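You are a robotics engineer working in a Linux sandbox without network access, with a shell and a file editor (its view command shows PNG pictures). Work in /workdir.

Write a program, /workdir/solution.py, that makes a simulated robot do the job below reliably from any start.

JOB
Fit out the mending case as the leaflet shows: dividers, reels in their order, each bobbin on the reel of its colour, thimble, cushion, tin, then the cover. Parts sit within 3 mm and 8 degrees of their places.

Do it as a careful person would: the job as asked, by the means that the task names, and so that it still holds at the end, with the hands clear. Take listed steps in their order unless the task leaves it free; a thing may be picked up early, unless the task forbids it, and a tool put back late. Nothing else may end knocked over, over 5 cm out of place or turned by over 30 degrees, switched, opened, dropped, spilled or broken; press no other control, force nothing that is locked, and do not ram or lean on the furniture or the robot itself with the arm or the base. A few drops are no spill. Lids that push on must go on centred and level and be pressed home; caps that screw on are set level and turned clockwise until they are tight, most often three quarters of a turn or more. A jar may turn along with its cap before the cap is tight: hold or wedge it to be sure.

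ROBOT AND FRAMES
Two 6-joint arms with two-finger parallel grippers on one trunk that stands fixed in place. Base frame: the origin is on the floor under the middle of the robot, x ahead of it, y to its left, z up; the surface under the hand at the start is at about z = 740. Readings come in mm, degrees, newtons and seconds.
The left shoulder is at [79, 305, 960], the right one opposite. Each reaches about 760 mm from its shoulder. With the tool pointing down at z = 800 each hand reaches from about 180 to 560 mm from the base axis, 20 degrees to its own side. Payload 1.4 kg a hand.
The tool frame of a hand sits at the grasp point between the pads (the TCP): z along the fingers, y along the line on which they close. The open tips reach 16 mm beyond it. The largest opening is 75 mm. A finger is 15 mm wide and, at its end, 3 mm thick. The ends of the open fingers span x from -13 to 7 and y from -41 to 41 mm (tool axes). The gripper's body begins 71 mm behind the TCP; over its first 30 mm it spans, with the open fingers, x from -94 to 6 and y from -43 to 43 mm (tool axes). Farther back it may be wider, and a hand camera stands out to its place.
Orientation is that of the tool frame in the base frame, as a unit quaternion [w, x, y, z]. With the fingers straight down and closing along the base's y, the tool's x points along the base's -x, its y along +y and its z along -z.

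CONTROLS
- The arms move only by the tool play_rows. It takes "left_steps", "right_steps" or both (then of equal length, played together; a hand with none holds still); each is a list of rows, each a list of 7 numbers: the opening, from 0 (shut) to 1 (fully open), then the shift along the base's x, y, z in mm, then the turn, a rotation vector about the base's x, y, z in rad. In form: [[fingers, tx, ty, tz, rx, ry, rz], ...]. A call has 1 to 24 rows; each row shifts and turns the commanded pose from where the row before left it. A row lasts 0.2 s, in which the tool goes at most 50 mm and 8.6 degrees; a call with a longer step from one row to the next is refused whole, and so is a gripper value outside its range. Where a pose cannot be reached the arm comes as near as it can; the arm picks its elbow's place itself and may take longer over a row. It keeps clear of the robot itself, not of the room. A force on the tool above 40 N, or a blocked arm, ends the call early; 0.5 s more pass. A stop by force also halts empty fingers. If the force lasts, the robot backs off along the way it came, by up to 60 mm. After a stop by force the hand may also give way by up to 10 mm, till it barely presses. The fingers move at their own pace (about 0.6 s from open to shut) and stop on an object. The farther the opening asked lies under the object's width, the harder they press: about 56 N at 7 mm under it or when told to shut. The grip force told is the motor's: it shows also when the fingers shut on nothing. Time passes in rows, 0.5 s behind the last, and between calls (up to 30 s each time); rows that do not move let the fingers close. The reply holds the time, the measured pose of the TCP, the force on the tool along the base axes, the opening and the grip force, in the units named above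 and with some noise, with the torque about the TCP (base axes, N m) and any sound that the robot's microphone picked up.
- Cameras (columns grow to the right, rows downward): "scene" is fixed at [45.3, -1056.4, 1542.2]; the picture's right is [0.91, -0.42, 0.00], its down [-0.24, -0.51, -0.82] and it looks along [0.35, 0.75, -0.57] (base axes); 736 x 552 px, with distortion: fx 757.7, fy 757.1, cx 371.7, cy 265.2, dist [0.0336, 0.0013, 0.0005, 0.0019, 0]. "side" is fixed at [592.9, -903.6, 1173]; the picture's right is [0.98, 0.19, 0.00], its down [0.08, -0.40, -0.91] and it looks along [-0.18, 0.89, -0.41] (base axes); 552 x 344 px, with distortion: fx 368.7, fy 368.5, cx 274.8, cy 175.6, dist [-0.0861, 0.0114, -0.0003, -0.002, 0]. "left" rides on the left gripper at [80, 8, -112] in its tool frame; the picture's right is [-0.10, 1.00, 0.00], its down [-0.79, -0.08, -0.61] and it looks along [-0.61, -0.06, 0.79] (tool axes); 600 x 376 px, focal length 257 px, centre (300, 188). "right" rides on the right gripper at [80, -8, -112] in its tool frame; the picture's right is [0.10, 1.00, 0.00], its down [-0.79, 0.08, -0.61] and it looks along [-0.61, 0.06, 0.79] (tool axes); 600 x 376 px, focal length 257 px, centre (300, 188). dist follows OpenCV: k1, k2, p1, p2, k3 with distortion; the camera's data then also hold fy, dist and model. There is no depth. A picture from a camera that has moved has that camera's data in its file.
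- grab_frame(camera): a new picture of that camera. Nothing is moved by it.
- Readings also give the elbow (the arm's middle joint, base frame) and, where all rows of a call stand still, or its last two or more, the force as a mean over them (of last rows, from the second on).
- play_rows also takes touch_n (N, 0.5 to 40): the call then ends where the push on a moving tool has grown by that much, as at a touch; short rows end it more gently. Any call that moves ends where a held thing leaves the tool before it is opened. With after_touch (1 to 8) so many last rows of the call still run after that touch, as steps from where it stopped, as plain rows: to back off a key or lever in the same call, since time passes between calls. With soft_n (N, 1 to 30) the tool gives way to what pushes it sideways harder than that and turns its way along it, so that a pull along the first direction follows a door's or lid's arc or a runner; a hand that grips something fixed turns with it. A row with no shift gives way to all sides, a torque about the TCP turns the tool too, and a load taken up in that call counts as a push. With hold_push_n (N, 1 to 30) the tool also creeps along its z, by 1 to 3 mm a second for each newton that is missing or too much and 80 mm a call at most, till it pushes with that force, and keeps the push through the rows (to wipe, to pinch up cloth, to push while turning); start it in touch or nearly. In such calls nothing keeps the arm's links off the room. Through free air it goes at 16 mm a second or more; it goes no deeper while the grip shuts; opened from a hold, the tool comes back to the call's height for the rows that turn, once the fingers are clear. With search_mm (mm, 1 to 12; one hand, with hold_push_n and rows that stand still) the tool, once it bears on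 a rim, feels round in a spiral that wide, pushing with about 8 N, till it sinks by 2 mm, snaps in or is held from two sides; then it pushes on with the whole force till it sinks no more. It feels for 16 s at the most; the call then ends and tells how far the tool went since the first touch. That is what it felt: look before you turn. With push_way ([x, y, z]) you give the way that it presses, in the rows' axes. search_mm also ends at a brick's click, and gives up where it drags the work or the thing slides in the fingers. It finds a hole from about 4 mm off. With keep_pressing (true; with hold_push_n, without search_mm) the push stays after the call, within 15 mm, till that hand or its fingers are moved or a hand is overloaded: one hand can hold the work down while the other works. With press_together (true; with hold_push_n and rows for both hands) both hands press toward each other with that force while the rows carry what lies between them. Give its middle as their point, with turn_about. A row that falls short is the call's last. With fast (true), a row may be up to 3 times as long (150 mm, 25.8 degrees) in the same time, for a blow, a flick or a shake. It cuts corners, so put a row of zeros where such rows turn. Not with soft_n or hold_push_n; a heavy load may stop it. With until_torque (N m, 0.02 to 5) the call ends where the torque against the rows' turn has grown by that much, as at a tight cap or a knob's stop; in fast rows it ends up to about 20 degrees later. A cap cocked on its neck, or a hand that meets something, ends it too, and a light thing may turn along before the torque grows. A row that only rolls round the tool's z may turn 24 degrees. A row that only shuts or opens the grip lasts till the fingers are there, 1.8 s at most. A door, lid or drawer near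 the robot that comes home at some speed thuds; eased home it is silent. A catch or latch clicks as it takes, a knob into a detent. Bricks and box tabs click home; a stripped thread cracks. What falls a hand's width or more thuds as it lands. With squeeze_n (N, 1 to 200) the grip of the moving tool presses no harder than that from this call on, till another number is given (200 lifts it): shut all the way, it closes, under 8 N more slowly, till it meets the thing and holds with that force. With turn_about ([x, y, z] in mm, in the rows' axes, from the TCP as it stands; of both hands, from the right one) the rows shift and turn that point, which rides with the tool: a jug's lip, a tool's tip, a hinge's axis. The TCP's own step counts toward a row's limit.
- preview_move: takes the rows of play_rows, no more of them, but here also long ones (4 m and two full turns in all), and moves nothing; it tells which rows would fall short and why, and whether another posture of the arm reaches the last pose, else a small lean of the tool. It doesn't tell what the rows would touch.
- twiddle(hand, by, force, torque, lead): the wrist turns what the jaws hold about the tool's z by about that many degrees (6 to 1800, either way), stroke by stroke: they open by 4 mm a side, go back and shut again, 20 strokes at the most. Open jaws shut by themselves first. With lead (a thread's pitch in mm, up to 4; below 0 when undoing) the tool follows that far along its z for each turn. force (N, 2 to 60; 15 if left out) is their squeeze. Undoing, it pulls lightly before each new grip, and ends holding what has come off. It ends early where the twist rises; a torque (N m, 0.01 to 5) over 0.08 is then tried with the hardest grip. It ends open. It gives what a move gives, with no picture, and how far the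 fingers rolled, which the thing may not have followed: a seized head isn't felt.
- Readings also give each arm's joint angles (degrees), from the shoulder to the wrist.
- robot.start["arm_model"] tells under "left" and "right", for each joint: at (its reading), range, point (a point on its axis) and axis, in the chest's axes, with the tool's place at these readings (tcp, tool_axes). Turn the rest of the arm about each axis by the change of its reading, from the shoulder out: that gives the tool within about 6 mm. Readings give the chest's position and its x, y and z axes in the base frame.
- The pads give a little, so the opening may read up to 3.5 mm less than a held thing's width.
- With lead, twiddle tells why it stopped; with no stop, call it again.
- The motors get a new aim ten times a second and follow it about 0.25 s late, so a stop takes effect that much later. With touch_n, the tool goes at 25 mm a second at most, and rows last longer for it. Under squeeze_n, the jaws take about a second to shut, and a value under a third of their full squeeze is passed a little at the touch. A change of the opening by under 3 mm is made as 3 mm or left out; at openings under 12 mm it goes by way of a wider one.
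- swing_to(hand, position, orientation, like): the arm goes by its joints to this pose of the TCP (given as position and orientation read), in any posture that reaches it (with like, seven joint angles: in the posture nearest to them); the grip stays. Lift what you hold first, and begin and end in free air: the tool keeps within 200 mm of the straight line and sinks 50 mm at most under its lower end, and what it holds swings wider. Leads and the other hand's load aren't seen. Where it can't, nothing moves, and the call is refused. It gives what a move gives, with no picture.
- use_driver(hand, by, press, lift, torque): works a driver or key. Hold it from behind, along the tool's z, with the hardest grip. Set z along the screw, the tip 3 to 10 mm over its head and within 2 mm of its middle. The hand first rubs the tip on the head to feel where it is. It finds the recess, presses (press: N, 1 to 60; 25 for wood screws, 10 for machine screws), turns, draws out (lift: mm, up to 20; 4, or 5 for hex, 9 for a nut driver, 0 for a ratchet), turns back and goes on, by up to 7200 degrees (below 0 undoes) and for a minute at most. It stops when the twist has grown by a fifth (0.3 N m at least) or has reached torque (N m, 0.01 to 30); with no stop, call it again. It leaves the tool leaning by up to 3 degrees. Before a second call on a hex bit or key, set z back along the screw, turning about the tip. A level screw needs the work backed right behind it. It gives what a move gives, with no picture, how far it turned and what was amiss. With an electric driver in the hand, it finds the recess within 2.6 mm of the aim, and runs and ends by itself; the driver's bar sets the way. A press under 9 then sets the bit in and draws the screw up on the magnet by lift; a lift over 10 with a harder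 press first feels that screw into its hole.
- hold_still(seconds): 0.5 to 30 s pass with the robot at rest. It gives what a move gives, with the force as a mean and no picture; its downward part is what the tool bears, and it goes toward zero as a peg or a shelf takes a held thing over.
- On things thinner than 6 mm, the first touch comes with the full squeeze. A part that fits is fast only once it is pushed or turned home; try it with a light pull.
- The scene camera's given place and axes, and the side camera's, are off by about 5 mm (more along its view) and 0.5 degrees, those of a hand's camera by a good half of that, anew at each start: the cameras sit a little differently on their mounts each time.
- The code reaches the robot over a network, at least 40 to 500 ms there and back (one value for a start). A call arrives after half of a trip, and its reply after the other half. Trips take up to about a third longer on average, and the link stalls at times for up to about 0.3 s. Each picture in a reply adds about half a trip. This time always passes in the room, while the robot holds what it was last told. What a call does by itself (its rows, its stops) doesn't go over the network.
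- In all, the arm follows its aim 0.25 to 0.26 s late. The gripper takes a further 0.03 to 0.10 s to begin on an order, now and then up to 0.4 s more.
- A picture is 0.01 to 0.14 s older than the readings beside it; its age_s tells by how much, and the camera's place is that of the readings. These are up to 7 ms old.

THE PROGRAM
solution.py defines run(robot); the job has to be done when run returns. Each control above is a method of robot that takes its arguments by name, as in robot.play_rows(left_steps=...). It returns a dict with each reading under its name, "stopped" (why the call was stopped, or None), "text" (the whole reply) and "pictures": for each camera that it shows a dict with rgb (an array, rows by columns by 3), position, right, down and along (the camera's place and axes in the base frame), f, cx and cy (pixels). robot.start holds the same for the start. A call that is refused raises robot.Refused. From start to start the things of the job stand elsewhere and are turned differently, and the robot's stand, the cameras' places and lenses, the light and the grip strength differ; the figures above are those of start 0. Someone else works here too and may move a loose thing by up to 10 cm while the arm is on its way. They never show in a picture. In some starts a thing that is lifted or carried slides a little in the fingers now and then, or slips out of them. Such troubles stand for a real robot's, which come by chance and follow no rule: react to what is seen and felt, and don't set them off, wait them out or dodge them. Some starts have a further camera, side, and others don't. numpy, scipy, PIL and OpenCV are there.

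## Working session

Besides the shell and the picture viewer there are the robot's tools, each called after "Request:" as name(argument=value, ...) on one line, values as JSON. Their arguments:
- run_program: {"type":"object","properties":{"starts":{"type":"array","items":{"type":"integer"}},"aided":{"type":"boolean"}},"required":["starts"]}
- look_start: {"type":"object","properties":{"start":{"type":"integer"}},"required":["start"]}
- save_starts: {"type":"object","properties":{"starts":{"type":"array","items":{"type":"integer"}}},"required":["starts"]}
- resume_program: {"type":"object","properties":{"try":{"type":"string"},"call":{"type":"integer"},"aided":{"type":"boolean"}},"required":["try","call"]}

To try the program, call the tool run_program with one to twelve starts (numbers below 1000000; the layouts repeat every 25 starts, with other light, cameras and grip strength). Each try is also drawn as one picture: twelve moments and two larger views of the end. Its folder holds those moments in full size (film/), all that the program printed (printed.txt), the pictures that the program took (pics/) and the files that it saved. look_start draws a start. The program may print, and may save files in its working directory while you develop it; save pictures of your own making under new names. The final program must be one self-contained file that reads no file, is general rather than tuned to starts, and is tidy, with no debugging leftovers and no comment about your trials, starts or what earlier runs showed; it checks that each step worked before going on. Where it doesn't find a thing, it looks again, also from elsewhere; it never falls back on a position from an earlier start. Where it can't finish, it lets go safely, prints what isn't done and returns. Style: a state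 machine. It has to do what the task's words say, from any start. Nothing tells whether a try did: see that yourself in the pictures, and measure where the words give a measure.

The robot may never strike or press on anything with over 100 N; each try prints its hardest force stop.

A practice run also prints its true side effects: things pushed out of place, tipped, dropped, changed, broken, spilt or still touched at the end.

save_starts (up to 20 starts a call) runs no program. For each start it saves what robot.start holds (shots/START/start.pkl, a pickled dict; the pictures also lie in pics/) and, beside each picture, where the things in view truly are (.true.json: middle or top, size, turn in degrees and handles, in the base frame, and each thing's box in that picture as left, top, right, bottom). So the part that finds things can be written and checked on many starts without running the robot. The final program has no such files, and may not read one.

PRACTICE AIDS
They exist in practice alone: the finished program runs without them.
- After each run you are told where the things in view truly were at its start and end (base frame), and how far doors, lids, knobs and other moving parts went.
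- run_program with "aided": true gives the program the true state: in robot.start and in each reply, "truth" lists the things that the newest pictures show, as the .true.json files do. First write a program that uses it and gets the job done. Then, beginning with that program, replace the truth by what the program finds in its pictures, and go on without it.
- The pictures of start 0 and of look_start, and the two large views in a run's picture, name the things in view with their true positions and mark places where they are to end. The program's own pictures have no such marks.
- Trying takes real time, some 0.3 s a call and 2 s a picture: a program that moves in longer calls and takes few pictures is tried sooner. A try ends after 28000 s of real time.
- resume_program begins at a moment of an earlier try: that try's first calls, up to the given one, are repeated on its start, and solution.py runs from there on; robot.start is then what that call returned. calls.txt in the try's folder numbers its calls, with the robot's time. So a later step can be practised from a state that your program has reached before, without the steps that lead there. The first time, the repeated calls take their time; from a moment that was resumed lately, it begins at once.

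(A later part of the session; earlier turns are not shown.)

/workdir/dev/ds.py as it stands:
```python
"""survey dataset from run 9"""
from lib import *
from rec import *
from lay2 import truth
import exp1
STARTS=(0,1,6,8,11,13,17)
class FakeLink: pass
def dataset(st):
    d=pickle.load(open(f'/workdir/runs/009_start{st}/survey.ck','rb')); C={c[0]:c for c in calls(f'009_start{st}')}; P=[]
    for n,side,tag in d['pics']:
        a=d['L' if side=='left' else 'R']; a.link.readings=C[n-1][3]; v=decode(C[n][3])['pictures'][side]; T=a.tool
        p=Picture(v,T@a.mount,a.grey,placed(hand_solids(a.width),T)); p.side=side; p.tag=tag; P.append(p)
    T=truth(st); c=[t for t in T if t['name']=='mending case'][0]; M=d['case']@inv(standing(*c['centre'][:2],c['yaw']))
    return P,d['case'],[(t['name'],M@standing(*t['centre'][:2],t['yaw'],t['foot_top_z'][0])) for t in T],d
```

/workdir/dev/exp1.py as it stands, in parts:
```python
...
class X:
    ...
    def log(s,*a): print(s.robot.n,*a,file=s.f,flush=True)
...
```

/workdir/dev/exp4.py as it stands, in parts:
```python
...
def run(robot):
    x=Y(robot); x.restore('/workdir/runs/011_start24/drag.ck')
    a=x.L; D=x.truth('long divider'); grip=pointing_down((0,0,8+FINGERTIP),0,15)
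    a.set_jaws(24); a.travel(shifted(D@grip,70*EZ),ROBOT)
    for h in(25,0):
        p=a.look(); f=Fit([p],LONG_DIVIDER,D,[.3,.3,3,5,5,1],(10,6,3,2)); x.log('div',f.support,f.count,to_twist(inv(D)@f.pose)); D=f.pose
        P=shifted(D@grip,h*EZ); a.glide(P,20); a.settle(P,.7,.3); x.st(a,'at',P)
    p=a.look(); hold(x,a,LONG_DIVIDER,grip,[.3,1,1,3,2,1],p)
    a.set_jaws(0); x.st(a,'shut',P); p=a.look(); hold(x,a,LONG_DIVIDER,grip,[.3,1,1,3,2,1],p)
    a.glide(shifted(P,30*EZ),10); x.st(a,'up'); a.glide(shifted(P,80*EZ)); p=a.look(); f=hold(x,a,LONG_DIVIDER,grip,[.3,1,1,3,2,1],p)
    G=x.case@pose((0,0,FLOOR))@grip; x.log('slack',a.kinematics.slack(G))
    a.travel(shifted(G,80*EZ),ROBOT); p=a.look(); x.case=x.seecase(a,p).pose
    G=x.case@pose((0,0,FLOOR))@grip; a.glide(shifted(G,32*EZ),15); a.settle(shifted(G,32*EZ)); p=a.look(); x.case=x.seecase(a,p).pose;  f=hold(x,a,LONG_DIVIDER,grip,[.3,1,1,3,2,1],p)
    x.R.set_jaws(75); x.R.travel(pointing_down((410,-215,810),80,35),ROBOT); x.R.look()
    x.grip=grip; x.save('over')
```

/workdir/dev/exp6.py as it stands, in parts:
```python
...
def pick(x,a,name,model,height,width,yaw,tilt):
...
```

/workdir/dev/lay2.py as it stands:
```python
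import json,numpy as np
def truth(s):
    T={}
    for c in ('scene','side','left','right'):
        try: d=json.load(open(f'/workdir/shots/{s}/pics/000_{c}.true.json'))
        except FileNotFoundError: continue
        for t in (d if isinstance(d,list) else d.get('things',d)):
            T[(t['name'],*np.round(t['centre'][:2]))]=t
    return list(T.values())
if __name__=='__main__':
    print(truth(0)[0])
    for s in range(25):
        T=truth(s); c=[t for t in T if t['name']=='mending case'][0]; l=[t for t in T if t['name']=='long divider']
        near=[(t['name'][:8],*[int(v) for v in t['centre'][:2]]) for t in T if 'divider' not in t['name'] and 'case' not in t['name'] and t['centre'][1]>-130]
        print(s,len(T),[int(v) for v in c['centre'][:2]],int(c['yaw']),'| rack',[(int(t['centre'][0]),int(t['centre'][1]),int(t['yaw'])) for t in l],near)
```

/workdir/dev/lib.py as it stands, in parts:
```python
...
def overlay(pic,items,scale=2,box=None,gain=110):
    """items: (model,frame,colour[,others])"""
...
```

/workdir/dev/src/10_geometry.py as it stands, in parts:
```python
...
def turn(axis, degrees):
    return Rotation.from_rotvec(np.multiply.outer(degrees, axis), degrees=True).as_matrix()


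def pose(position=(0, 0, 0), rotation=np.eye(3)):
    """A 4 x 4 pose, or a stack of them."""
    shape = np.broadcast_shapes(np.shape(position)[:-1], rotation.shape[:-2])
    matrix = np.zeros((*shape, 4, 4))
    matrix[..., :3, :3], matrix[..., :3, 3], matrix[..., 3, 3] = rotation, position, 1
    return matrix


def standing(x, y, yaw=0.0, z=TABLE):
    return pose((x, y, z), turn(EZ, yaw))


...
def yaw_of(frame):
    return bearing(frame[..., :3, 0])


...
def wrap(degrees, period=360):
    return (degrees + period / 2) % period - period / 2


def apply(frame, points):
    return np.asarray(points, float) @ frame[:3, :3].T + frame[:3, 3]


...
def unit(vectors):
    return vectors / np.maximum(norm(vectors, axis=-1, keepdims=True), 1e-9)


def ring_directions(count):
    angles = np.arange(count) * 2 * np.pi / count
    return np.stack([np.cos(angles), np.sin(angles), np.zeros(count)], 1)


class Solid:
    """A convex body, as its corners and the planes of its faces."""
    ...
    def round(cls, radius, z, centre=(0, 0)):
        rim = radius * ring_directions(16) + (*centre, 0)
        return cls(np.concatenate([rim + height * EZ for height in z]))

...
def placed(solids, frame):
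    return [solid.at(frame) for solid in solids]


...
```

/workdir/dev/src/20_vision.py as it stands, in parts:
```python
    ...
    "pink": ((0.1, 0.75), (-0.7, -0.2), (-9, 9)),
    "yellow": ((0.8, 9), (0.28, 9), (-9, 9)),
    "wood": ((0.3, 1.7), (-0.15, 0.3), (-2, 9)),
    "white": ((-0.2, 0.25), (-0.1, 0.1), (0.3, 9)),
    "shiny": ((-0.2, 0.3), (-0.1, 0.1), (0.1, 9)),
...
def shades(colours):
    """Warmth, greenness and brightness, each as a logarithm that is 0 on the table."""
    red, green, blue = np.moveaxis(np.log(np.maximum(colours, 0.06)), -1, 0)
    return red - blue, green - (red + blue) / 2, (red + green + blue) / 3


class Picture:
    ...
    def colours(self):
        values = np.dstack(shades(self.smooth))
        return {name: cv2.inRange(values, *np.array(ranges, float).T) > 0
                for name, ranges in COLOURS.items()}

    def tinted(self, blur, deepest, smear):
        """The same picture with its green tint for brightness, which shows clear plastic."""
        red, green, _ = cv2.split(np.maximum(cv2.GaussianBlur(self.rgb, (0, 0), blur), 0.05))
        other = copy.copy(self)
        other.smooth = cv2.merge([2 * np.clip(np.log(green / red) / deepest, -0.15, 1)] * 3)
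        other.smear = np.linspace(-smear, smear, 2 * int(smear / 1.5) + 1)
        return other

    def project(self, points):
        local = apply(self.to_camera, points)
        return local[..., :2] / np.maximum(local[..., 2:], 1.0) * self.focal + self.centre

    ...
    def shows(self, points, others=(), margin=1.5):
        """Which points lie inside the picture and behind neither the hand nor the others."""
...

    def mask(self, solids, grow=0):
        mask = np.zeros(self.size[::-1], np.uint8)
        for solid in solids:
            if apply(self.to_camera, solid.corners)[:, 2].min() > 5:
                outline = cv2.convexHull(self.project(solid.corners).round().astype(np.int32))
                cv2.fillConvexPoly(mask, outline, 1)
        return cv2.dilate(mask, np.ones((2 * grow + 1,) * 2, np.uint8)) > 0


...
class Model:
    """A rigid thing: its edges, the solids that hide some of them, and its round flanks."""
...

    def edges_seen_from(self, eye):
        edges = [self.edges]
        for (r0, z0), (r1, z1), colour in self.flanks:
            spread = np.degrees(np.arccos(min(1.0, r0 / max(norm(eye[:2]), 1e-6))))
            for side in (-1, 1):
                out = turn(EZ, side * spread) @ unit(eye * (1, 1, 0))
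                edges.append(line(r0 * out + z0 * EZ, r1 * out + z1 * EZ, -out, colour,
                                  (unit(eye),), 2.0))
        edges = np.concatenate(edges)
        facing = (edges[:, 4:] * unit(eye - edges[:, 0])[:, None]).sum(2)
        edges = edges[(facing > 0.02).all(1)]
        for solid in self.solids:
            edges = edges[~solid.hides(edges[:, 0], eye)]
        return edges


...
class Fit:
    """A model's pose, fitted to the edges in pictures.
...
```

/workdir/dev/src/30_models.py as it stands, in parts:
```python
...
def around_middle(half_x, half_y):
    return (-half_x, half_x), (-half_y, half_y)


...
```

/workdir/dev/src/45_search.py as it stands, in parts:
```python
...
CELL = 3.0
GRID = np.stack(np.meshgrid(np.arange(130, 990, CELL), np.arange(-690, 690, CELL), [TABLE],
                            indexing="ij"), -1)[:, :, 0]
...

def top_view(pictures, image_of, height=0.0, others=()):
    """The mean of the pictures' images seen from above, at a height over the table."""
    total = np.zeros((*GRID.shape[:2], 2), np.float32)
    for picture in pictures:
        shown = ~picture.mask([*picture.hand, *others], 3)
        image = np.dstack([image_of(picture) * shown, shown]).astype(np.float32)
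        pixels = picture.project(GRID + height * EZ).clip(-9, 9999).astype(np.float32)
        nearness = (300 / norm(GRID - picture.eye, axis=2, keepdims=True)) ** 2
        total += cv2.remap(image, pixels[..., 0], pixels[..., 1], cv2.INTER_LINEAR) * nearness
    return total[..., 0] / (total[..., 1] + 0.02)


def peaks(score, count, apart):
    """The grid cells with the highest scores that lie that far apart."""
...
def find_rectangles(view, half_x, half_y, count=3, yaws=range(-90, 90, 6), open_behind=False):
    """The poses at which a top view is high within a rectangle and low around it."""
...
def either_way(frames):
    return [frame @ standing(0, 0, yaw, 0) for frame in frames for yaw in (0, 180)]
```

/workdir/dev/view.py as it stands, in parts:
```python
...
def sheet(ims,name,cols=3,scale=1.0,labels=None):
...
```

View /workdir/v/a.png

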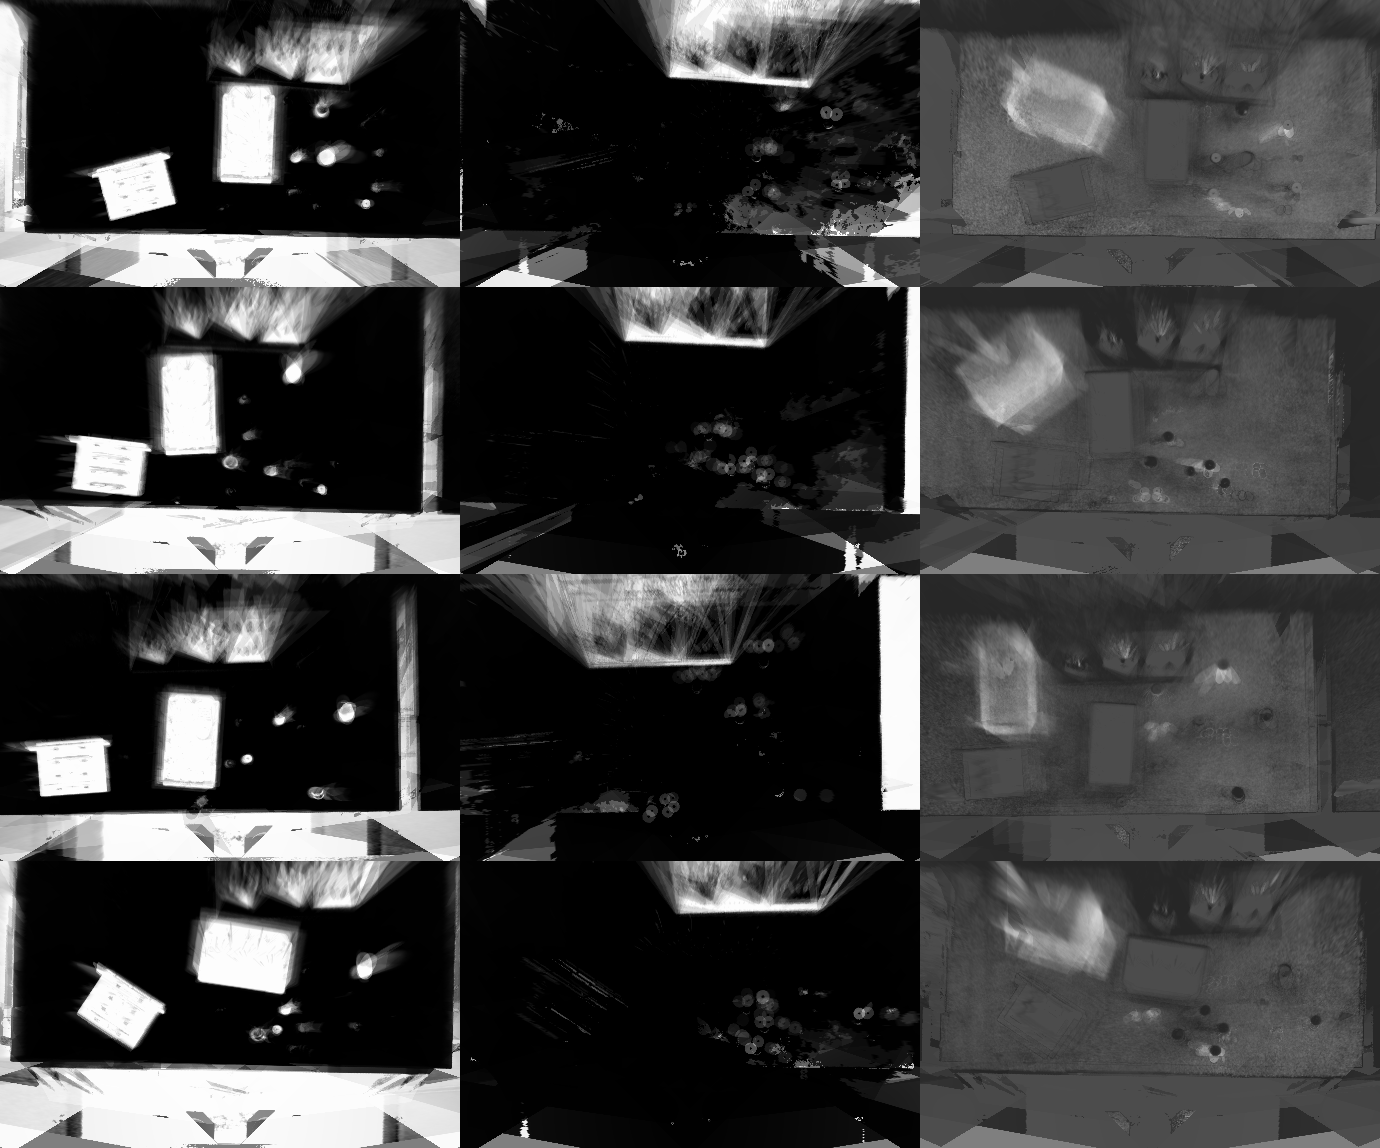

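```bash
cd /workdir/dev; python3 - <<'E'
s=open('src/20_vision.py').read()
s=s.replace('''        values = np.dstack(shades(self.smooth))
        return''','''        values = np.dstack(shades(self.smooth))
        around = np.clip(100 * values[::4, ::4, 2] + 40, 0, 85).astype(np.uint8)
        values[..., 2] -= cv2.resize(cv2.medianBlur(around, 25), self.size) / 100 - 0.4
        return''')
s=s.replace('"white": ((-0.2, 0.25), (-0.1, 0.1), (0.3, 9))','"white": ((-0.2, 0.25), (-0.1, 0.1), (0.22, 9))')
s=s.replace('''    def mask(self, solids, grow=0):''','''    def pick(self, image, points):
        """The image's values at the points; its border stands for all that lies outside."""
        pixels = np.clip(self.project(points) + 0.5, 0, self.size - 1).astype(np.int32)
        return image[pixels[..., 1], pixels[..., 0]]

    def open_view(self, others):
        """The pixels that neither the hand nor the others take up."""
        return np.pad(~self.mask([*self.hand, *others], 2)[1:-1, 1:-1], 1)

    def mask(self, solids, grow=0):''')
open('src/20_vision.py','w').write(s)
s=open('src/45_search.py').read()
s=s.replace("shown = ~picture.mask([*picture.hand, *others], 3)","shown = picture.open_view(others)")
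s=s.replace('''

def top_view''','''

def paper_map(picture):
    warmth, _, brightness = shades(picture.smooth)
    return np.clip((brightness - 0.35) / 0.1, -1, 1) * (warmth < 0.3)


def tint_map(picture):
    red, green, blue = cv2.split(np.maximum(cv2.GaussianBlur(picture.rgb, (0, 0), 2), 0.05))
    return np.clip(np.log(green / red) / 0.02 - 1, -1.5, 0.6) * (np.abs(blue / green - 1) < 0.15)


def top_view''')
open('src/45_search.py','w').write(s)
E
cat > src/47_things.py <<'E'
# ---------------------------------------------------------------- finding and following things

class Thing:
    """Something on the table. Its pose is None for as long as it hasn't been found."""

    model, solids, seat = None, (), None
    spread, least_support, least_count = (0.3, 0.3, 3, 6, 6, 1), 0.6, 30

    def __init__(self, name):
        self.name, self.pose = name, None

    def shape(self):
        return [] if self.pose is None else placed(self.solids, self.pose)

    def fit(self, picture, guess, others, reaches, spread=None):
        return Fit([picture], self.model, guess, spread or self.spread, reaches, others)

    def sound(self, fit, picture, others):
        """Whether the fit is good enough to be believed."""
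        return fit.support > self.least_support and fit.count > self.least_count

    def follow(self, picture, others):
        """Measure it anew where it was, if it is still there."""
        for reaches in ((6, 3, 2), (16, 10, 6, 3, 2)):
            fit = self.fit(picture, self.pose, others, reaches)
            if self.sound(fit, picture, others):
                self.pose = fit.pose
                return fit
        return None

    def find(self, pictures, others):
        """Look for it all over the pictures."""
        fits = []
        for guess in self.guesses(pictures, others):
            corners = apply(guess, np.concatenate([solid.corners for solid in self.solids]))
            views = sorted(pictures, key=lambda picture: norm(picture.eye - guess[:3, 3])
                           / (picture.pick(picture.open_view(others), corners).mean() + 0.01) ** 2)
            for picture in views[:3]:
                fit = self.fit(picture, guess, others, (16, 10, 6, 3, 2))
                if self.sound(fit, picture, others):
                    fits.append(fit)
        if fits:
            self.pose = max(fits, key=lambda fit: fit.count * fit.support ** 4).pose
        return bool(fits)


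class Case(Thing):
    model = CASE
    solids = [Solid.box(*around_middle(131, 75), (0, RIM)),
              Solid.box((-93, 93), (30, 36), (0, SPINDLE_TOP))]
    spread, least_support, least_count = (1, 1, 3, 6, 6, 3), 0.68, 70

    def guesses(self, pictures, others):
        return either_way(find_rectangles(top_view(pictures, wood_map, 16, others), 133, 78))


class Rack(Thing):
    model = RACK
    solids = [Solid.box((-101, 101), (-141, 21), (0, RACK_PLATE + 6))]
    least_support, least_count = 0.55, 80

    def guesses(self, pictures, others):
        middles = find_rectangles(top_view(pictures, wood_map, 8, others), 102, 82)
        return [middle @ pose(60 * EY) for middle in either_way(middles)]


class Leaflet(Thing):
    solids = [Solid([(x, y, z) for x, z in ((-3, 0), (149, 268), (230, 0)) for y in (-218, 218)])]

    def find(self, pictures, others):
        view = top_view(pictures, paper_map, 0, others) * (GRID[..., 0] > 500)
        strips = find_rectangles(view, 9, 213, 1, np.arange(-15, 15.1, 1.5), open_behind=True)
        if strips:
            self.pose = strips[0] @ pose(-9 * EX)
        return bool(strips)


class Cover(Thing):
    model = COVER
    solids = [Solid.box(*around_middle(130, 74.5), (0, COVER_HEIGHT)),
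              Solid.round(13, (COVER_HEIGHT, KNOB_TOP))]
    least_support, least_count = 0.25, 15

    def guesses(self, pictures, others):
        return find_rectangles(top_view(pictures, tint_map, 0, others), 132, 77, 2, range(0, 180, 3))

    def fit(self, picture, guess, others, reaches, spread=None):
        knob = Fit([picture.tinted(0.7, 0.3, 1.5)], KNOB, guess, (0.01, 0.01, 0.01, 6, 6, 0.5),
                   reaches, others, 0.05)
        spread = spread or (0.2, 0.2, 3, *[0.7 if knob.support > 0.35 else 5] * 2, 0.3)
        return Fit([picture.tinted(1.3, 0.14, 12)], COVER, knob.pose, spread,
                   np.maximum(reaches, 3), others, 0.03)


class RoundPart(Thing):
    """A part that stands on a round foot; looks are the colours of its top and up its side."""

    spread, least_support, least_count = (0.2, 0.2, 0.01, 6, 6, 0.5), 0.5, 8

    def __init__(self, name, model, radius, height, top_colour, side_colours):
        super().__init__(name)
        self.model, self.radius, self.height = model, radius, height
        self.solids = [Solid.round(radius + 0.3, (0, height))]
        self.looks = [(top_colour, True, 0.55 * radius, (height,), range(0, 360, 60)),
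                      (top_colour, False, radius + 5, (height,), range(100, 261, 40)),
                      *((colour, True, 0.95 * radius, z, (-35, 0, 35)) for colour, z in side_colours)]

    def likeness(self, picture, places, others):
        """How well its colours are met at each of the places, and how well these are seen."""
        toward = unit((picture.eye - places) * (1, 1, 0))
        open_view = picture.open_view(others)
        slant = norm((picture.eye - places)[:, :2], axis=1) / (picture.eye[2] - places[:, 2])
        score, seen = 1.0, np.clip(slant / 0.1 - 1.5, 0, 1)
        for colour, wanted, radius, heights, angles in self.looks:
            points = np.array([places + radius * toward @ turn(EZ, angle) + z * EZ
                               for z in heights for angle in angles])
            shown = picture.pick(open_view, points)
            met = shown & (picture.pick(picture.colours[colour], points) == wanted)
            score, seen = score * met.sum(0) / np.maximum(shown.sum(0), 1), seen * shown.mean(0)
        return score, seen

    def guesses(self, pictures, others):
        total = np.zeros((2, *GRID.shape[:2]))
        for picture in pictures:
            near = norm(GRID - picture.eye, axis=2) < 480
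            near[near] = picture.pick(picture.open_view(others), GRID[near])
            score, seen = self.likeness(picture, GRID[near], others)
            total[:, near] += score * seen, seen
        self.dbg = total[0] / (total[1] + 0.4)
        return [pose(GRID[cell]) for cell in peaks(total[0] / (total[1] + 0.4) - 0.2, 2, 20)]

    def sound(self, fit, picture, others):
        score, seen = self.likeness(picture, fit.pose[None, :3, 3], others)
        return super().sound(fit, picture, others) and (score[0] > 0.3 or seen[0] < 0.2)


def round_parts():
    threads = ("red", "blue", "green", "black")
    return [*(RoundPart(f"{c} cotton reel", REEL, 14.3, 38, "white", [(c, (8, 16, 24))]) for c in threads),
            RoundPart("pin cushion", CUSHION, 20.5, 36, "pink", [("wood", (5, 11))]),
            RoundPart("button tin", TIN, 17, 46, "shiny", [("yellow", (5, 32.5))]),
            *(RoundPart(f"{c} bobbin", BOBBIN, 10.3, 12, c, [(c, (5,))]) for c in threads),
            RoundPart("thimble", THIMBLE, 9, 23, "shiny", [("steel", (4, 10))])]
E
cat > t26.py <<'E'
from ds import *
import time,sys
ims=[]
for st in STARTS:
    P,case,T,d=dataset(st); t=time.time()
    things=[Case('mending case'),Leaflet('leaflet'),Rack('rack'),Cover('cover'),*round_parts()]; out=[]
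    for th in things:
        others=[s for o in things if o is not th and not isinstance(o,Cover) for s in o.shape()]
        ok=th.find(P,others); F=[F for n,F in T if n==(th.name if th.name!='rack' else 'long divider')]
        if not ok: out.append(f'{th.name} MISSING'); continue
        e=norm(th.pose[:2,3]-F[0][:2,3]) if F else None
        if isinstance(th,RoundPart):
            pk=[round(float(th.dbg[c]),2) for c in peaks(th.dbg,2,20)]; out.append(f'{th.name[:7]} {e:.1f} {pk}')
        else: out.append(f'{th.name} {th.pose[:2,3].round()} {yaw_of(th.pose):.1f}'+(f' e{e:.1f} {wrap(yaw_of(th.pose)-yaw_of(F[0])):.1f}' if F else ''))
    print(st,round(time.time()-t,1),'; '.join(out))
    v=np.dstack([top_view(P,lambda p:p.smooth[...,k]) for k in range(3)]); v=np.ascontiguousarray(np.clip(v*110,0,255).astype(np.uint8))
    for th in things:
        for s in th.shape():
            c=s.corners[s.corners[:,2]<TABLE+3] if isinstance(th,Leaflet) else s.corners
            cv2.polylines(v,[cv2.convexHull((((c[:,:2]-GRID[0,0,:2])/CELL)[:,::-1]*16).astype(np.int32))],True,(0,255,255),1,cv2.LINE_AA,4)
    ims.append(v[::-1,::-1])
sheet(ims,'a',3)
E
python3 t26.py
```

```text
0 17.4 mending case [574. -54.] 177.8 e0.1 -0.1; leaflet [ 745. -149.] -4.5; rack MISSING; cover MISSING; red cot 0.4 [0.94, 0.08]; blue co 1.4 [0.89, 0.13]; green c 0.8 [0.84, 0.09]; black c 1.5 [0.79, 0.09]; pin cus 1.8 [0.92, 0.19]; button  0.5 [0.54, 0.06]; red bob 1.5 [0.83, 0.01]; blue bo 1.8 [0.95, 0.07]; green b 0.2 [0.76]; black b 1.6 [0.83, 0.67]; thimble 1.4 [0.82, 0.36]
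1 17.3 mending case [503.  20.] 94.9 e0.3 0.0; leaflet [ 772. -143.] -4.5; rack [349. 341.] 89.5 e120.1 179.6; cover [714. 426.] 51.2; red cot 0.4 [0.89, 0.09]; blue co 1.5 [0.92, 0.08]; green c 3.9 [0.83, 0.08]; black c 1.1 [0.84, 0.23]; pin cus 1.0 [0.91, 0.15]; button  3.6 [0.23, 0.13]; red bob 1.5 [0.8]; blue bo 2.1 [0.97]; green b 3.4 [0.92]; black b 3.3 [0.81, 0.6]; thimble 6.6 [0.78, 0.36]
6 17.2 mending case [531. 122.] 5.1 e1.3 0.2; leaflet [715.  12.] 0.0; rack [525. 335.] -108.1 e4.0 0.9; cover MISSING; red cot 3.4 [0.82, 0.06]; blue co 0.5 [0.84, 0.15]; green c 0.4 [0.92, 0.05]; black c 3.5 [0.72, 0.33]; pin cus 0.7 [0.94, 0.36]; button  1.5 [0.46, 0.07]; red bob 2.3 [0.9, 0.36]; blue bo 1.9 [0.89]; green b 0.8 [0.93]; black b 1.8 [0.91, 0.6]; thimble 2.6 [0.8, 0.33]
8 17.3 mending case [619. 121.] 2.3 e0.6 -0.0; leaflet [823. -18.] -3.0; rack [392. 371.] 83.4 e123.4 -179.9; cover MISSING; red cot 6.5 [0.9, 0.05]; blue co 4.5 [0.88, 0.05]; green c 5.4 [0.9, 0.07]; black c 2.9 [0.96, 0.28]; pin cus 0.4 [0.9, 0.44]; button tin MISSING; red bob 6.7 [0.88]; blue bo 5.6 [0.88]; green b 1.6 [0.83]; black b 0.7 [0.86, 0.71]; thimble 2.5 [0.7, 0.4]
11 17.0 mending case [618. -10.] 97.0 e0.1 0.1; leaflet [ 766. -130.] 4.5; rack [501. 316.] -95.0 e1.1 0.0; cover [730. 277.] 151.7; red cot 3.7 [0.87, 0.07]; blue co 2.3 [0.9, 0.07]; green c 3.2 [0.9, 0.05]; black c 2.6 [0.91, 0.24]; pin cus 4.4 [0.85, 0.19]; button  2.7 [0.77, 0.05]; red bob 1.1 [0.94]; blue bo 5.8 [0.83]; green b 4.6 [0.82]; black b 4.7 [0.84, 0.71]; thimble 2.6 [0.79, 0.36]
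13 17.1 mending case [482. 116.] -3.6 e1.0 -0.0; leaflet [718.  90.] 0.0; rack [354. 470.] 94.4 e111.2 179.0; cover MISSING; red cot 2.5 [0.93, 0.09]; blue co 4.2 [0.92, 0.09]; green c 8.4 [0.94, 0.09]; black c 1.3 [0.85, 0.14]; pin cus 6.7 [0.85, 0.25]; button  3.3 [0.36, 0.09]; red bob 4.0 [0.96, 0.16]; blue bo 7.5 [0.96]; green b 1.1 [0.97, 0.04]; black b 2.7 [0.97, 0.42]; thimble 3.0 [0.75, 0.4]
17 17.0 mending case [690. -46.] 81.4 e0.3 0.2; leaflet [ 841. -177.] 0.0; rack MISSING; cover MISSING; red cot 2.0 [0.94, 0.07]; blue co 4.1 [0.85, 0.04]; green c 2.7 [0.91, 0.1]; black c 2.7 [0.94, 0.24]; pin cus 3.7 [0.84, 0.19]; button  1.8 [0.39, 0.03]; red bob 1.9 [0.82, 0.01]; blue bo 2.5 [0.97]; green b 1.7 [0.94]; black b 3.1 [0.83, 0.57]; thimble 6.7 [0.66, 0.35]
```

View /workdir/v/a.png

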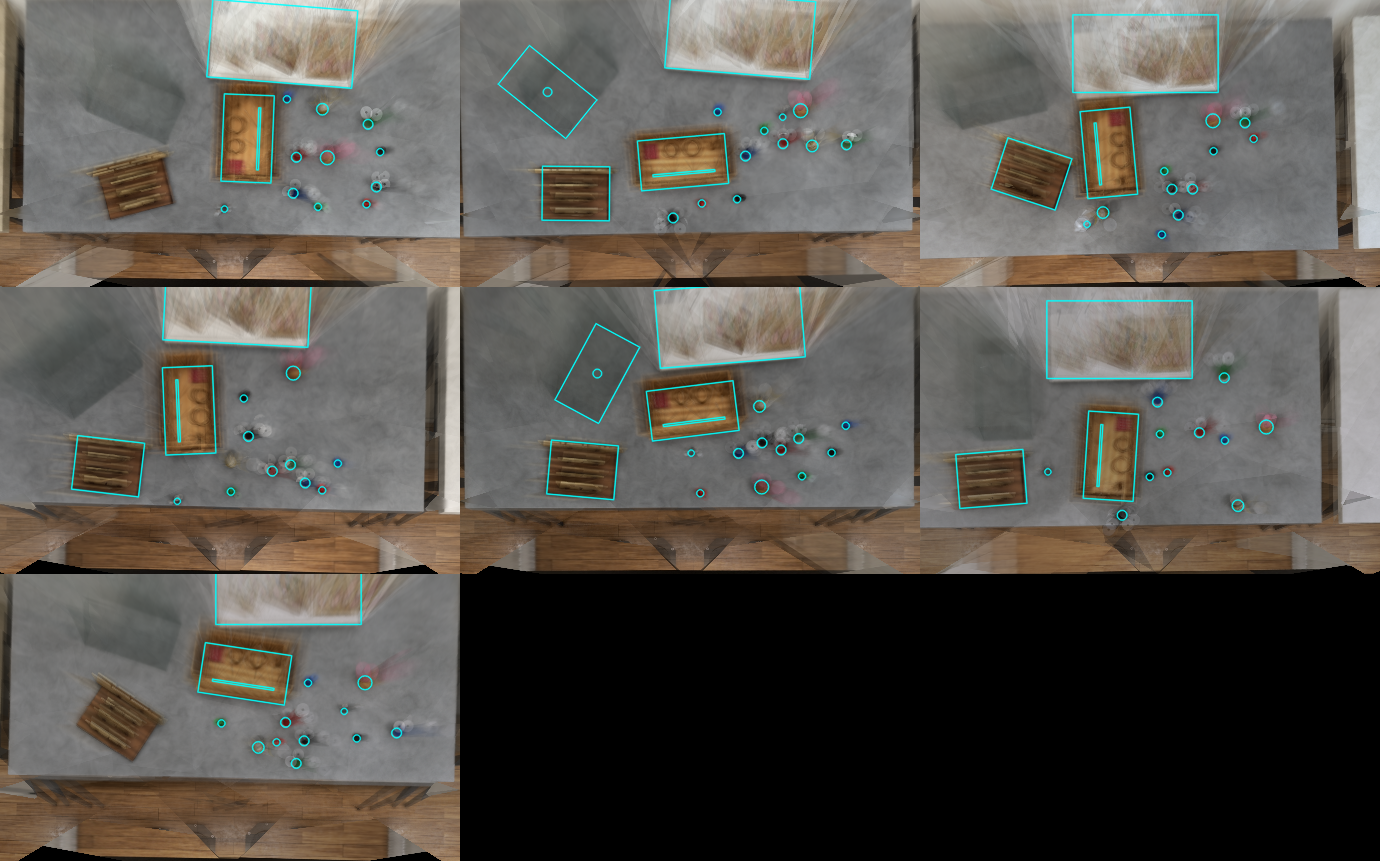

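```bash
cd /workdir/dev; cat > t27.py <<'E'
from ds import *
ims=[]
for st in STARTS:
    P,case,T,d=dataset(st); tin=round_parts()[5]; F=[F for n,F in T if n=='button tin'][0]; L=tin.looks; r=[]
    for l in L+[('yellow',True,16.5,(32.5,),(-35,0,35)),('yellow',True,16.5,(5,),(-35,0,35))]:
        tin.looks=[l]; s=np.array([tin.likeness(p,F[None,:3,3],[]) for p in P if norm(p.eye-F[:3,3])<480])[...,0]; r.append((s[:,0]*s[:,1]).sum()/s[:,1].sum())
    print(st,np.array(r))
    v=top_view(P,tint_map,0); ims.append(np.clip(v[:60:-1,:170:-1]*200+127,0,255).astype(np.uint8))
    k=top_view(P,lambda p:p.tinted(1,.3,0).smooth[...,0]*(np.abs(p.smooth[...,2]/np.maximum(p.smooth[...,1],.05)-1)<.15),76); ims.append(np.clip(k[:60:-1,:170:-1]*200,0,255).astype(np.uint8))
sheet(ims,'a',4)
E
python3 t27.py
```

```text
0 [0.96 0.52 0.86 0.71 0.97]
1 [1.   0.93 0.47 0.5  0.44]
6 [1.   0.8  0.49 0.54 0.6 ]
8 [1.   0.96 0.33 0.13 0.49]
11 [0.99 0.91 0.5  0.26 0.65]
13 [1.  1.  0.5 0.5 0.5]
17 [0.93 0.95 0.32 0.24 0.45]
```

View /workdir/v/a.png

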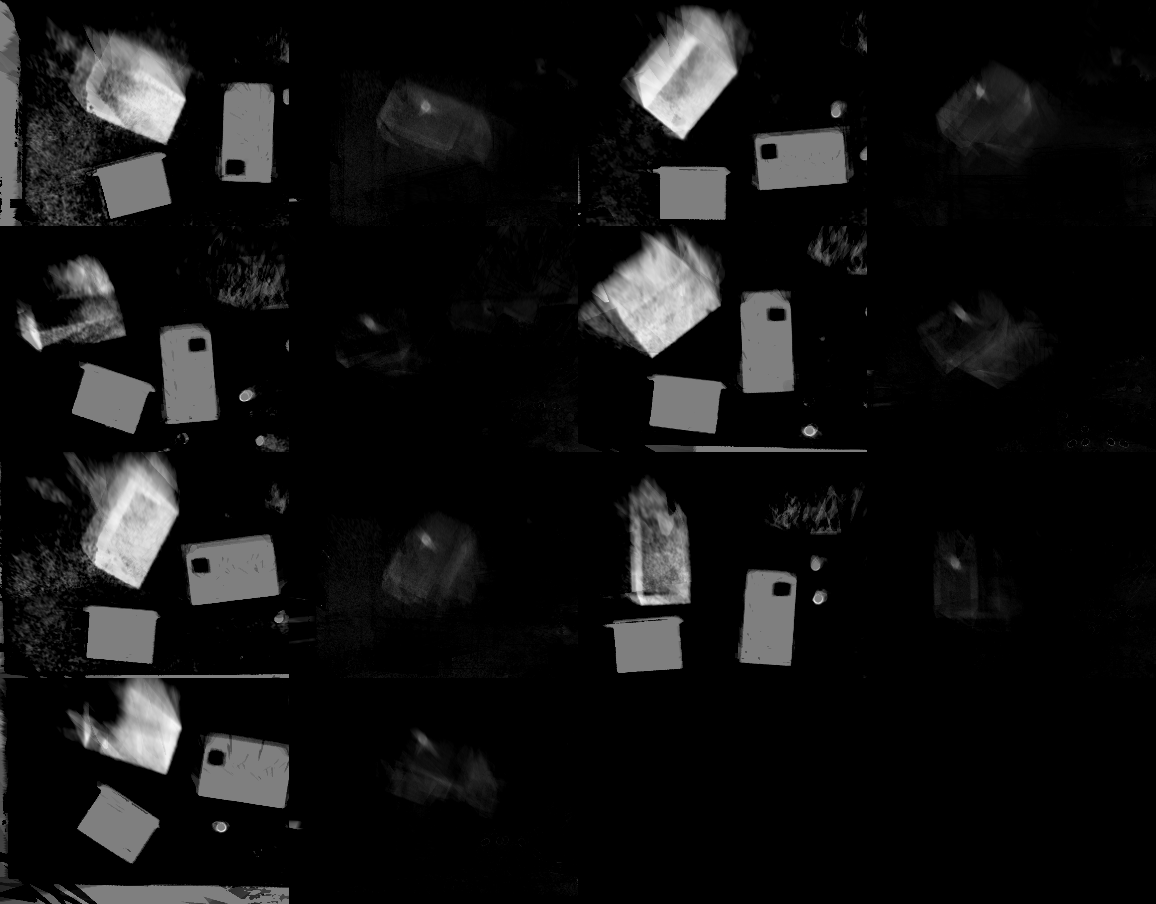

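```bash
cd /workdir/dev; python3 - <<'E'
s=open('src/20_vision.py').read()
s=s.replace('"yellow": ((0.8, 9), (0.28, 9), (-9, 9))','"yellow": ((0.45, 9), (0.13, 9), (-9, 9))')
i=s.index('    def tinted');j=s.index('    def project')
s=s[:i]+'''    def tint(self, blur):
        """How much greener than the table it is, which shows clear plastic."""
        red, green, _ = cv2.split(np.maximum(cv2.GaussianBlur(self.rgb, (0, 0), blur), 0.05))
        return np.clip(np.log(green / red), -0.12, 0.25)

    def tinted(self, blur, gain, smear):
        """The same picture with its tint for brightness, averaged that far along its edges."""
        other = copy.copy(self)
        other.smooth = cv2.merge([gain * self.tint(blur)] * 3)
        other.smear = np.linspace(-smear, smear, 2 * int(smear / 1.5) + 1)
        return other

'''+s[j:]
s=s.replace('''    def edges_seen_from''','''    def joined(self, other, frame):
        """This model with another one standing at the frame."""
        edges = other.edges.copy()
        edges[:, [0, 1, 2, 4, 5]] = edges[:, [0, 1, 2, 4, 5]] @ frame[:3, :3].T
        edges[:, 0] += frame[:3, 3]
        return Model([self.edges, edges], self.solids + placed(other.solids, frame), self.flanks)

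    def edges_seen_from''')
open('src/20_vision.py','w').write(s)
s=open('src/45_search.py').read()
i=s.index('def tint_map');j=s.index('def top_view')
s=s[:i]+'''def knob_map(picture):
    """How far each spot is greener than the ring around it is on most sides."""
    tint = picture.tint(3)
    rings = [np.roll(tint, np.round(radius * way[:2]).astype(int), (0, 1))
             for radius in (19, 26) for way in ring_directions(6)]
    return np.clip(tint - np.sort(rings, 0)[-3], -0.03, 0.06)


'''+s[j:]
open('src/45_search.py','w').write(s)
s=open('src/47_things.py').read()
i=s.index('    def guesses(self, pictures, others):\n        return find_rectangles(top_view(pictures, tint_map');j=s.index('class RoundPart')
s=s[:i]+'''    def guesses(self, pictures, others):
        knobs = top_view(pictures, knob_map, KNOB_TOP - 8, others)
        frames = [standing(*GRID[cell][:2], yaw)
                  for cell in peaks(knobs - 0.01, 4, 30) for yaw in range(0, 180, 2)]
        contrast = np.zeros(len(frames))
        for picture in pictures:
            tint = np.where(picture.open_view(others), picture.tint(1.5), np.nan)
            for k, frame in enumerate(frames):
                edges = COVER.edges_seen_from(apply(inv(frame), picture.eye))
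                inner, outer = (picture.pick(tint, apply(frame, edges[:, 0] + way * edges[:, 2]))
                                for way in (7, -7))
                contrast[k] += np.nansum((inner - outer) * (np.abs(inner - outer) < 0.11))
        self.dbg = np.sort(contrast.reshape(-1, 90).max(1))[::-1], [knobs[c] for c in peaks(knobs, 3, 30)]
        return [frames[k] for k in np.argsort(-contrast)[:1]]

    def fit(self, picture, guess, others, reaches, spread=None):
        knob = Fit([picture.tinted(0.7, 6, 1.5)], KNOB, guess, (0.01, 0.01, 0.01, 6, 6, 0.5),
                   reaches, others, 0.05)
        spread = spread or (0.2, 0.2, 3, *[0.7 if knob.support > 0.35 else 5] * 2, 0.3)
        return Fit([picture.tinted(1.3, 15, 12)], COVER, knob.pose, spread,
                   np.maximum(reaches, 3), others, 0.03)


'''+s[j:]
s=s.replace('''    model = RACK
''','''    model = RACK.joined(LONG_DIVIDER, pose(RACK_PLATE * EZ))
    for k in (1, 2, 3):
        model = model.joined(SHORT_DIVIDER, pose((0, -k * RACK_PITCH, RACK_PLATE)))
''')
s=s.replace('''                      *((colour, True''','''                      (top_colour, False, radius + 6, (0,), range(-80, 81, 40)),
                      *((colour, True''')
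open('src/47_things.py','w').write(s)
s=open('t26.py').read()
s=s.replace("things=[Case('mending case'),Leaflet('leaflet'),Rack('rack'),Cover('cover'),*round_parts()]","things=[Case('mending case'),Leaflet('leaflet'),Rack('rack'),*round_parts(),Cover('cover')]")
s=s.replace("if not ok:","if isinstance(th,Cover): out.append(str(th.dbg[0])+str(np.array(th.dbg[1])*100))\n        if not ok:")
s=s.replace("out.append(f'{th.name[:7]} {e:.1f} {pk}')","out+=[f'{th.name[:7]} {e:.1f} {pk}'] if e>9 or pk[0]<.7 or (pk+[0])[1]>.4 else []")
open('t26.py','w').write(s)
E
python3 t26.py
```

```text
0 21.4 mending case [574. -54.] 177.8 e0.1 -0.1; leaflet [ 745. -149.] -4.5; rack [491. 297.] -76.0 e1.6 0.2; [0.96 0.94 0.76 0.61][5.9  5.89 5.84]; cover MISSING
1 23.1 mending case [503.  20.] 94.9 e0.3 0.0; leaflet [ 772. -143.] -4.5; rack [469. 340.] -90.2 e0.6 -0.1; button  3.6 [0.46, 0.15]; black b 3.3 [0.8, 0.55]; [26.14  2.08  1.22  0.37][5.85 5.38 5.25]; cover [720. 352.] 140.8
6 20.7 mending case [531. 122.] 5.1 e1.3 0.2; leaflet [715.  12.] 0.0; rack [527. 335.] -108.6 e2.2 0.5; red cot 3.4 [0.67, 0.06]; button  1.5 [0.57, 0.2]; black b 1.8 [0.92, 0.43]; [3.81 1.01 0.89 0.22][5.95 5.88 5.81]; cover [ 371. -654.] 92.8
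8 22.2 mending case [619. 121.] 2.3 e0.6 -0.0; leaflet [823. -18.] -3.0; rack [511. 355.] -96.6 e3.4 0.1; pin cus 0.4 [0.9, 0.44]; button  1.6 [0.69, 0.14]; black b 0.7 [0.86, 0.43]; thimble 2.5 [0.63, 0.35]; [28.31  1.06  0.42  0.01][5.96 5.84 3.94]; cover [725. 405.] 127.8
11 21.4 mending case [618. -10.] 97.0 e0.1 0.1; leaflet [ 766. -130.] 4.5; rack [501. 316.] -95.1 e0.7 -0.1; black b 4.7 [0.84, 0.71]; [32.76  1.8   1.3   0.44][5.13 4.13 4.09]; cover [728. 277.] 151.3
13 21.7 mending case [482. 116.] -3.6 e1.0 -0.0; leaflet [718.  90.] 0.0; rack [471. 479.] -85.6 e6.6 -1.0; button  3.4 [0.38, 0.24]; [4.1  3.14 1.15 0.87][5.84 5.11 5.06]; cover [ 363. -644.] 178.7
17 22.9 mending case [690. -46.] 81.4 e0.3 0.2; leaflet [ 841. -177.] 0.0; rack [595. 299.] -123.6 e4.1 -0.8; black b 3.1 [0.83, 0.46]; thimble 6.7 [0.66, 0.29]; [1.76 0.66 0.53 0.52][5.84 5.83 5.82]; cover MISSING
```

View /workdir/v/a.png

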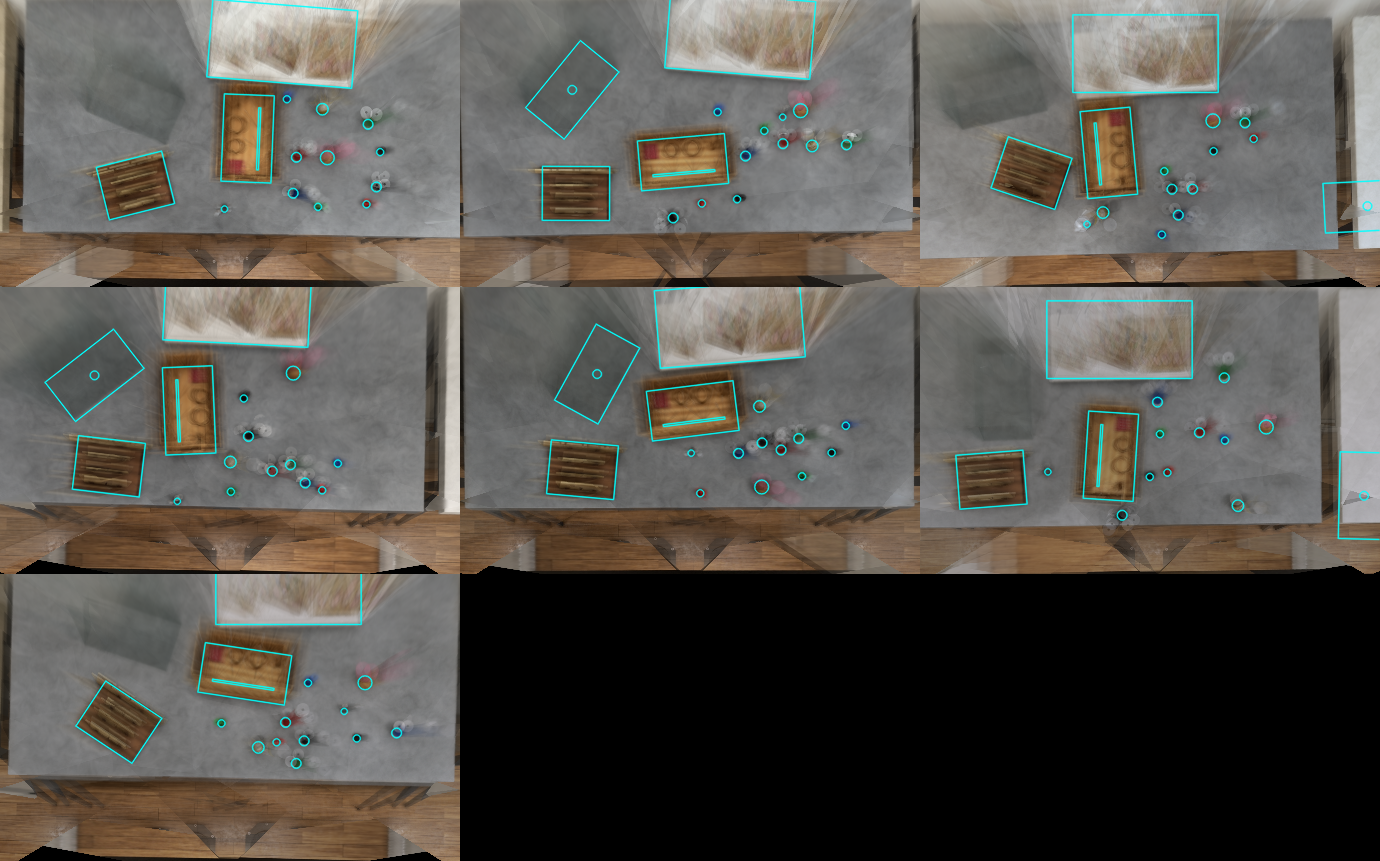

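```bash
cd /workdir/dev; python3 - <<'E'
s=open('src/45_search.py').read()
i=s.index('def knob_map');j=s.index('def top_view')
s=s[:i]+'''def knob_map(picture):
    """How far each greyish spot is greener than the greyish ring around it is on most sides."""
    warmth, greenness, brightness = shades(cv2.GaussianBlur(picture.rgb, (0, 0), 3))
    greyish = (np.abs(warmth) < 0.35) & (np.abs(greenness) < 0.2) & (brightness > -1)
    tint = np.where(greyish, picture.tint(3), 1)
    rings = [np.roll(tint, np.round(radius * way[:2]).astype(int), (0, 1))
             for radius in (19, 26) for way in ring_directions(6)]
    return np.clip(tint - np.sort(rings, 0)[-4], -0.03, 0.07) * greyish


'''+s[j:]
s=s.replace("total[..., 1] + 0.02","total[..., 1] + 0.3")
open('src/45_search.py','w').write(s)
E
cat > t28.py <<'E'
from ds import *
ims=[]
for st in STARTS:
    P,case,T,d=dataset(st); things=round_parts()
    for th in things: th.pose=[F for n,F in T if n==th.name][0]
    L=Leaflet('l'); L.find(P,[]); others=[s for th in things+[L] for s in th.shape()]
    k=top_view(P,knob_map,76,others); print(st,[(GRID[c][:2].astype(int).tolist(),round(100*float(k[c]),1)) for c in peaks(k,4,30)])
    F=things[5].pose
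    for p in sorted([p for p in P if p.shows(apply(F,[(0,0,0),(0,0,41)]),margin=20).all()],key=lambda p:norm(p.eye-F[:3,3]))[:3]:
        f=Fit([p],TIN,F,[.01,.01,.01,6,6,.01],(12,6,3,2)); e=unit(apply(inv(f.pose),p.eye)*(1,1,0))
        ims.append(overlay(p,[(np.array([turn(EZ,a)@e*16.2+z*EZ for a in(-35,0,35) for z in(5,32.5)]),f.pose,(255,0,0))],2.6,around(p,apply(F,(0,0,22)),42)))
sheet(ims,'a',7)
E
python3 t28.py
```

```text
0 [([667, 285], 4.9), ([733, -156], 4.6), ([328, -264], 2.2), ([628, -177], 2.0)]
1 [([712, 345], 5.1), ([508, -474], 2.1), ([508, -189], 1.8), ([535, -252], 1.8)]
6 [([694, 441], 4.8), ([280, -72], 2.9), ([679, 183], 2.1), ([268, 3], 1.9)]
8 [([721, 399], 4.2), ([334, 24], 3.7), ([409, -360], 2.9), ([352, -48], 2.2)]
11 [([721, 276], 5.1), ([388, -363], 2.2), ([544, -447], 1.8), ([694, 159], 1.6)]
13 [([703, 84], 4.9), ([649, 420], 4.8), ([706, 273], 2.9), ([676, 270], 2.4)]
17 [([799, 282], 4.6), ([544, 636], 2.4), ([556, 687], 2.3), ([823, 300], 1.7)]
```

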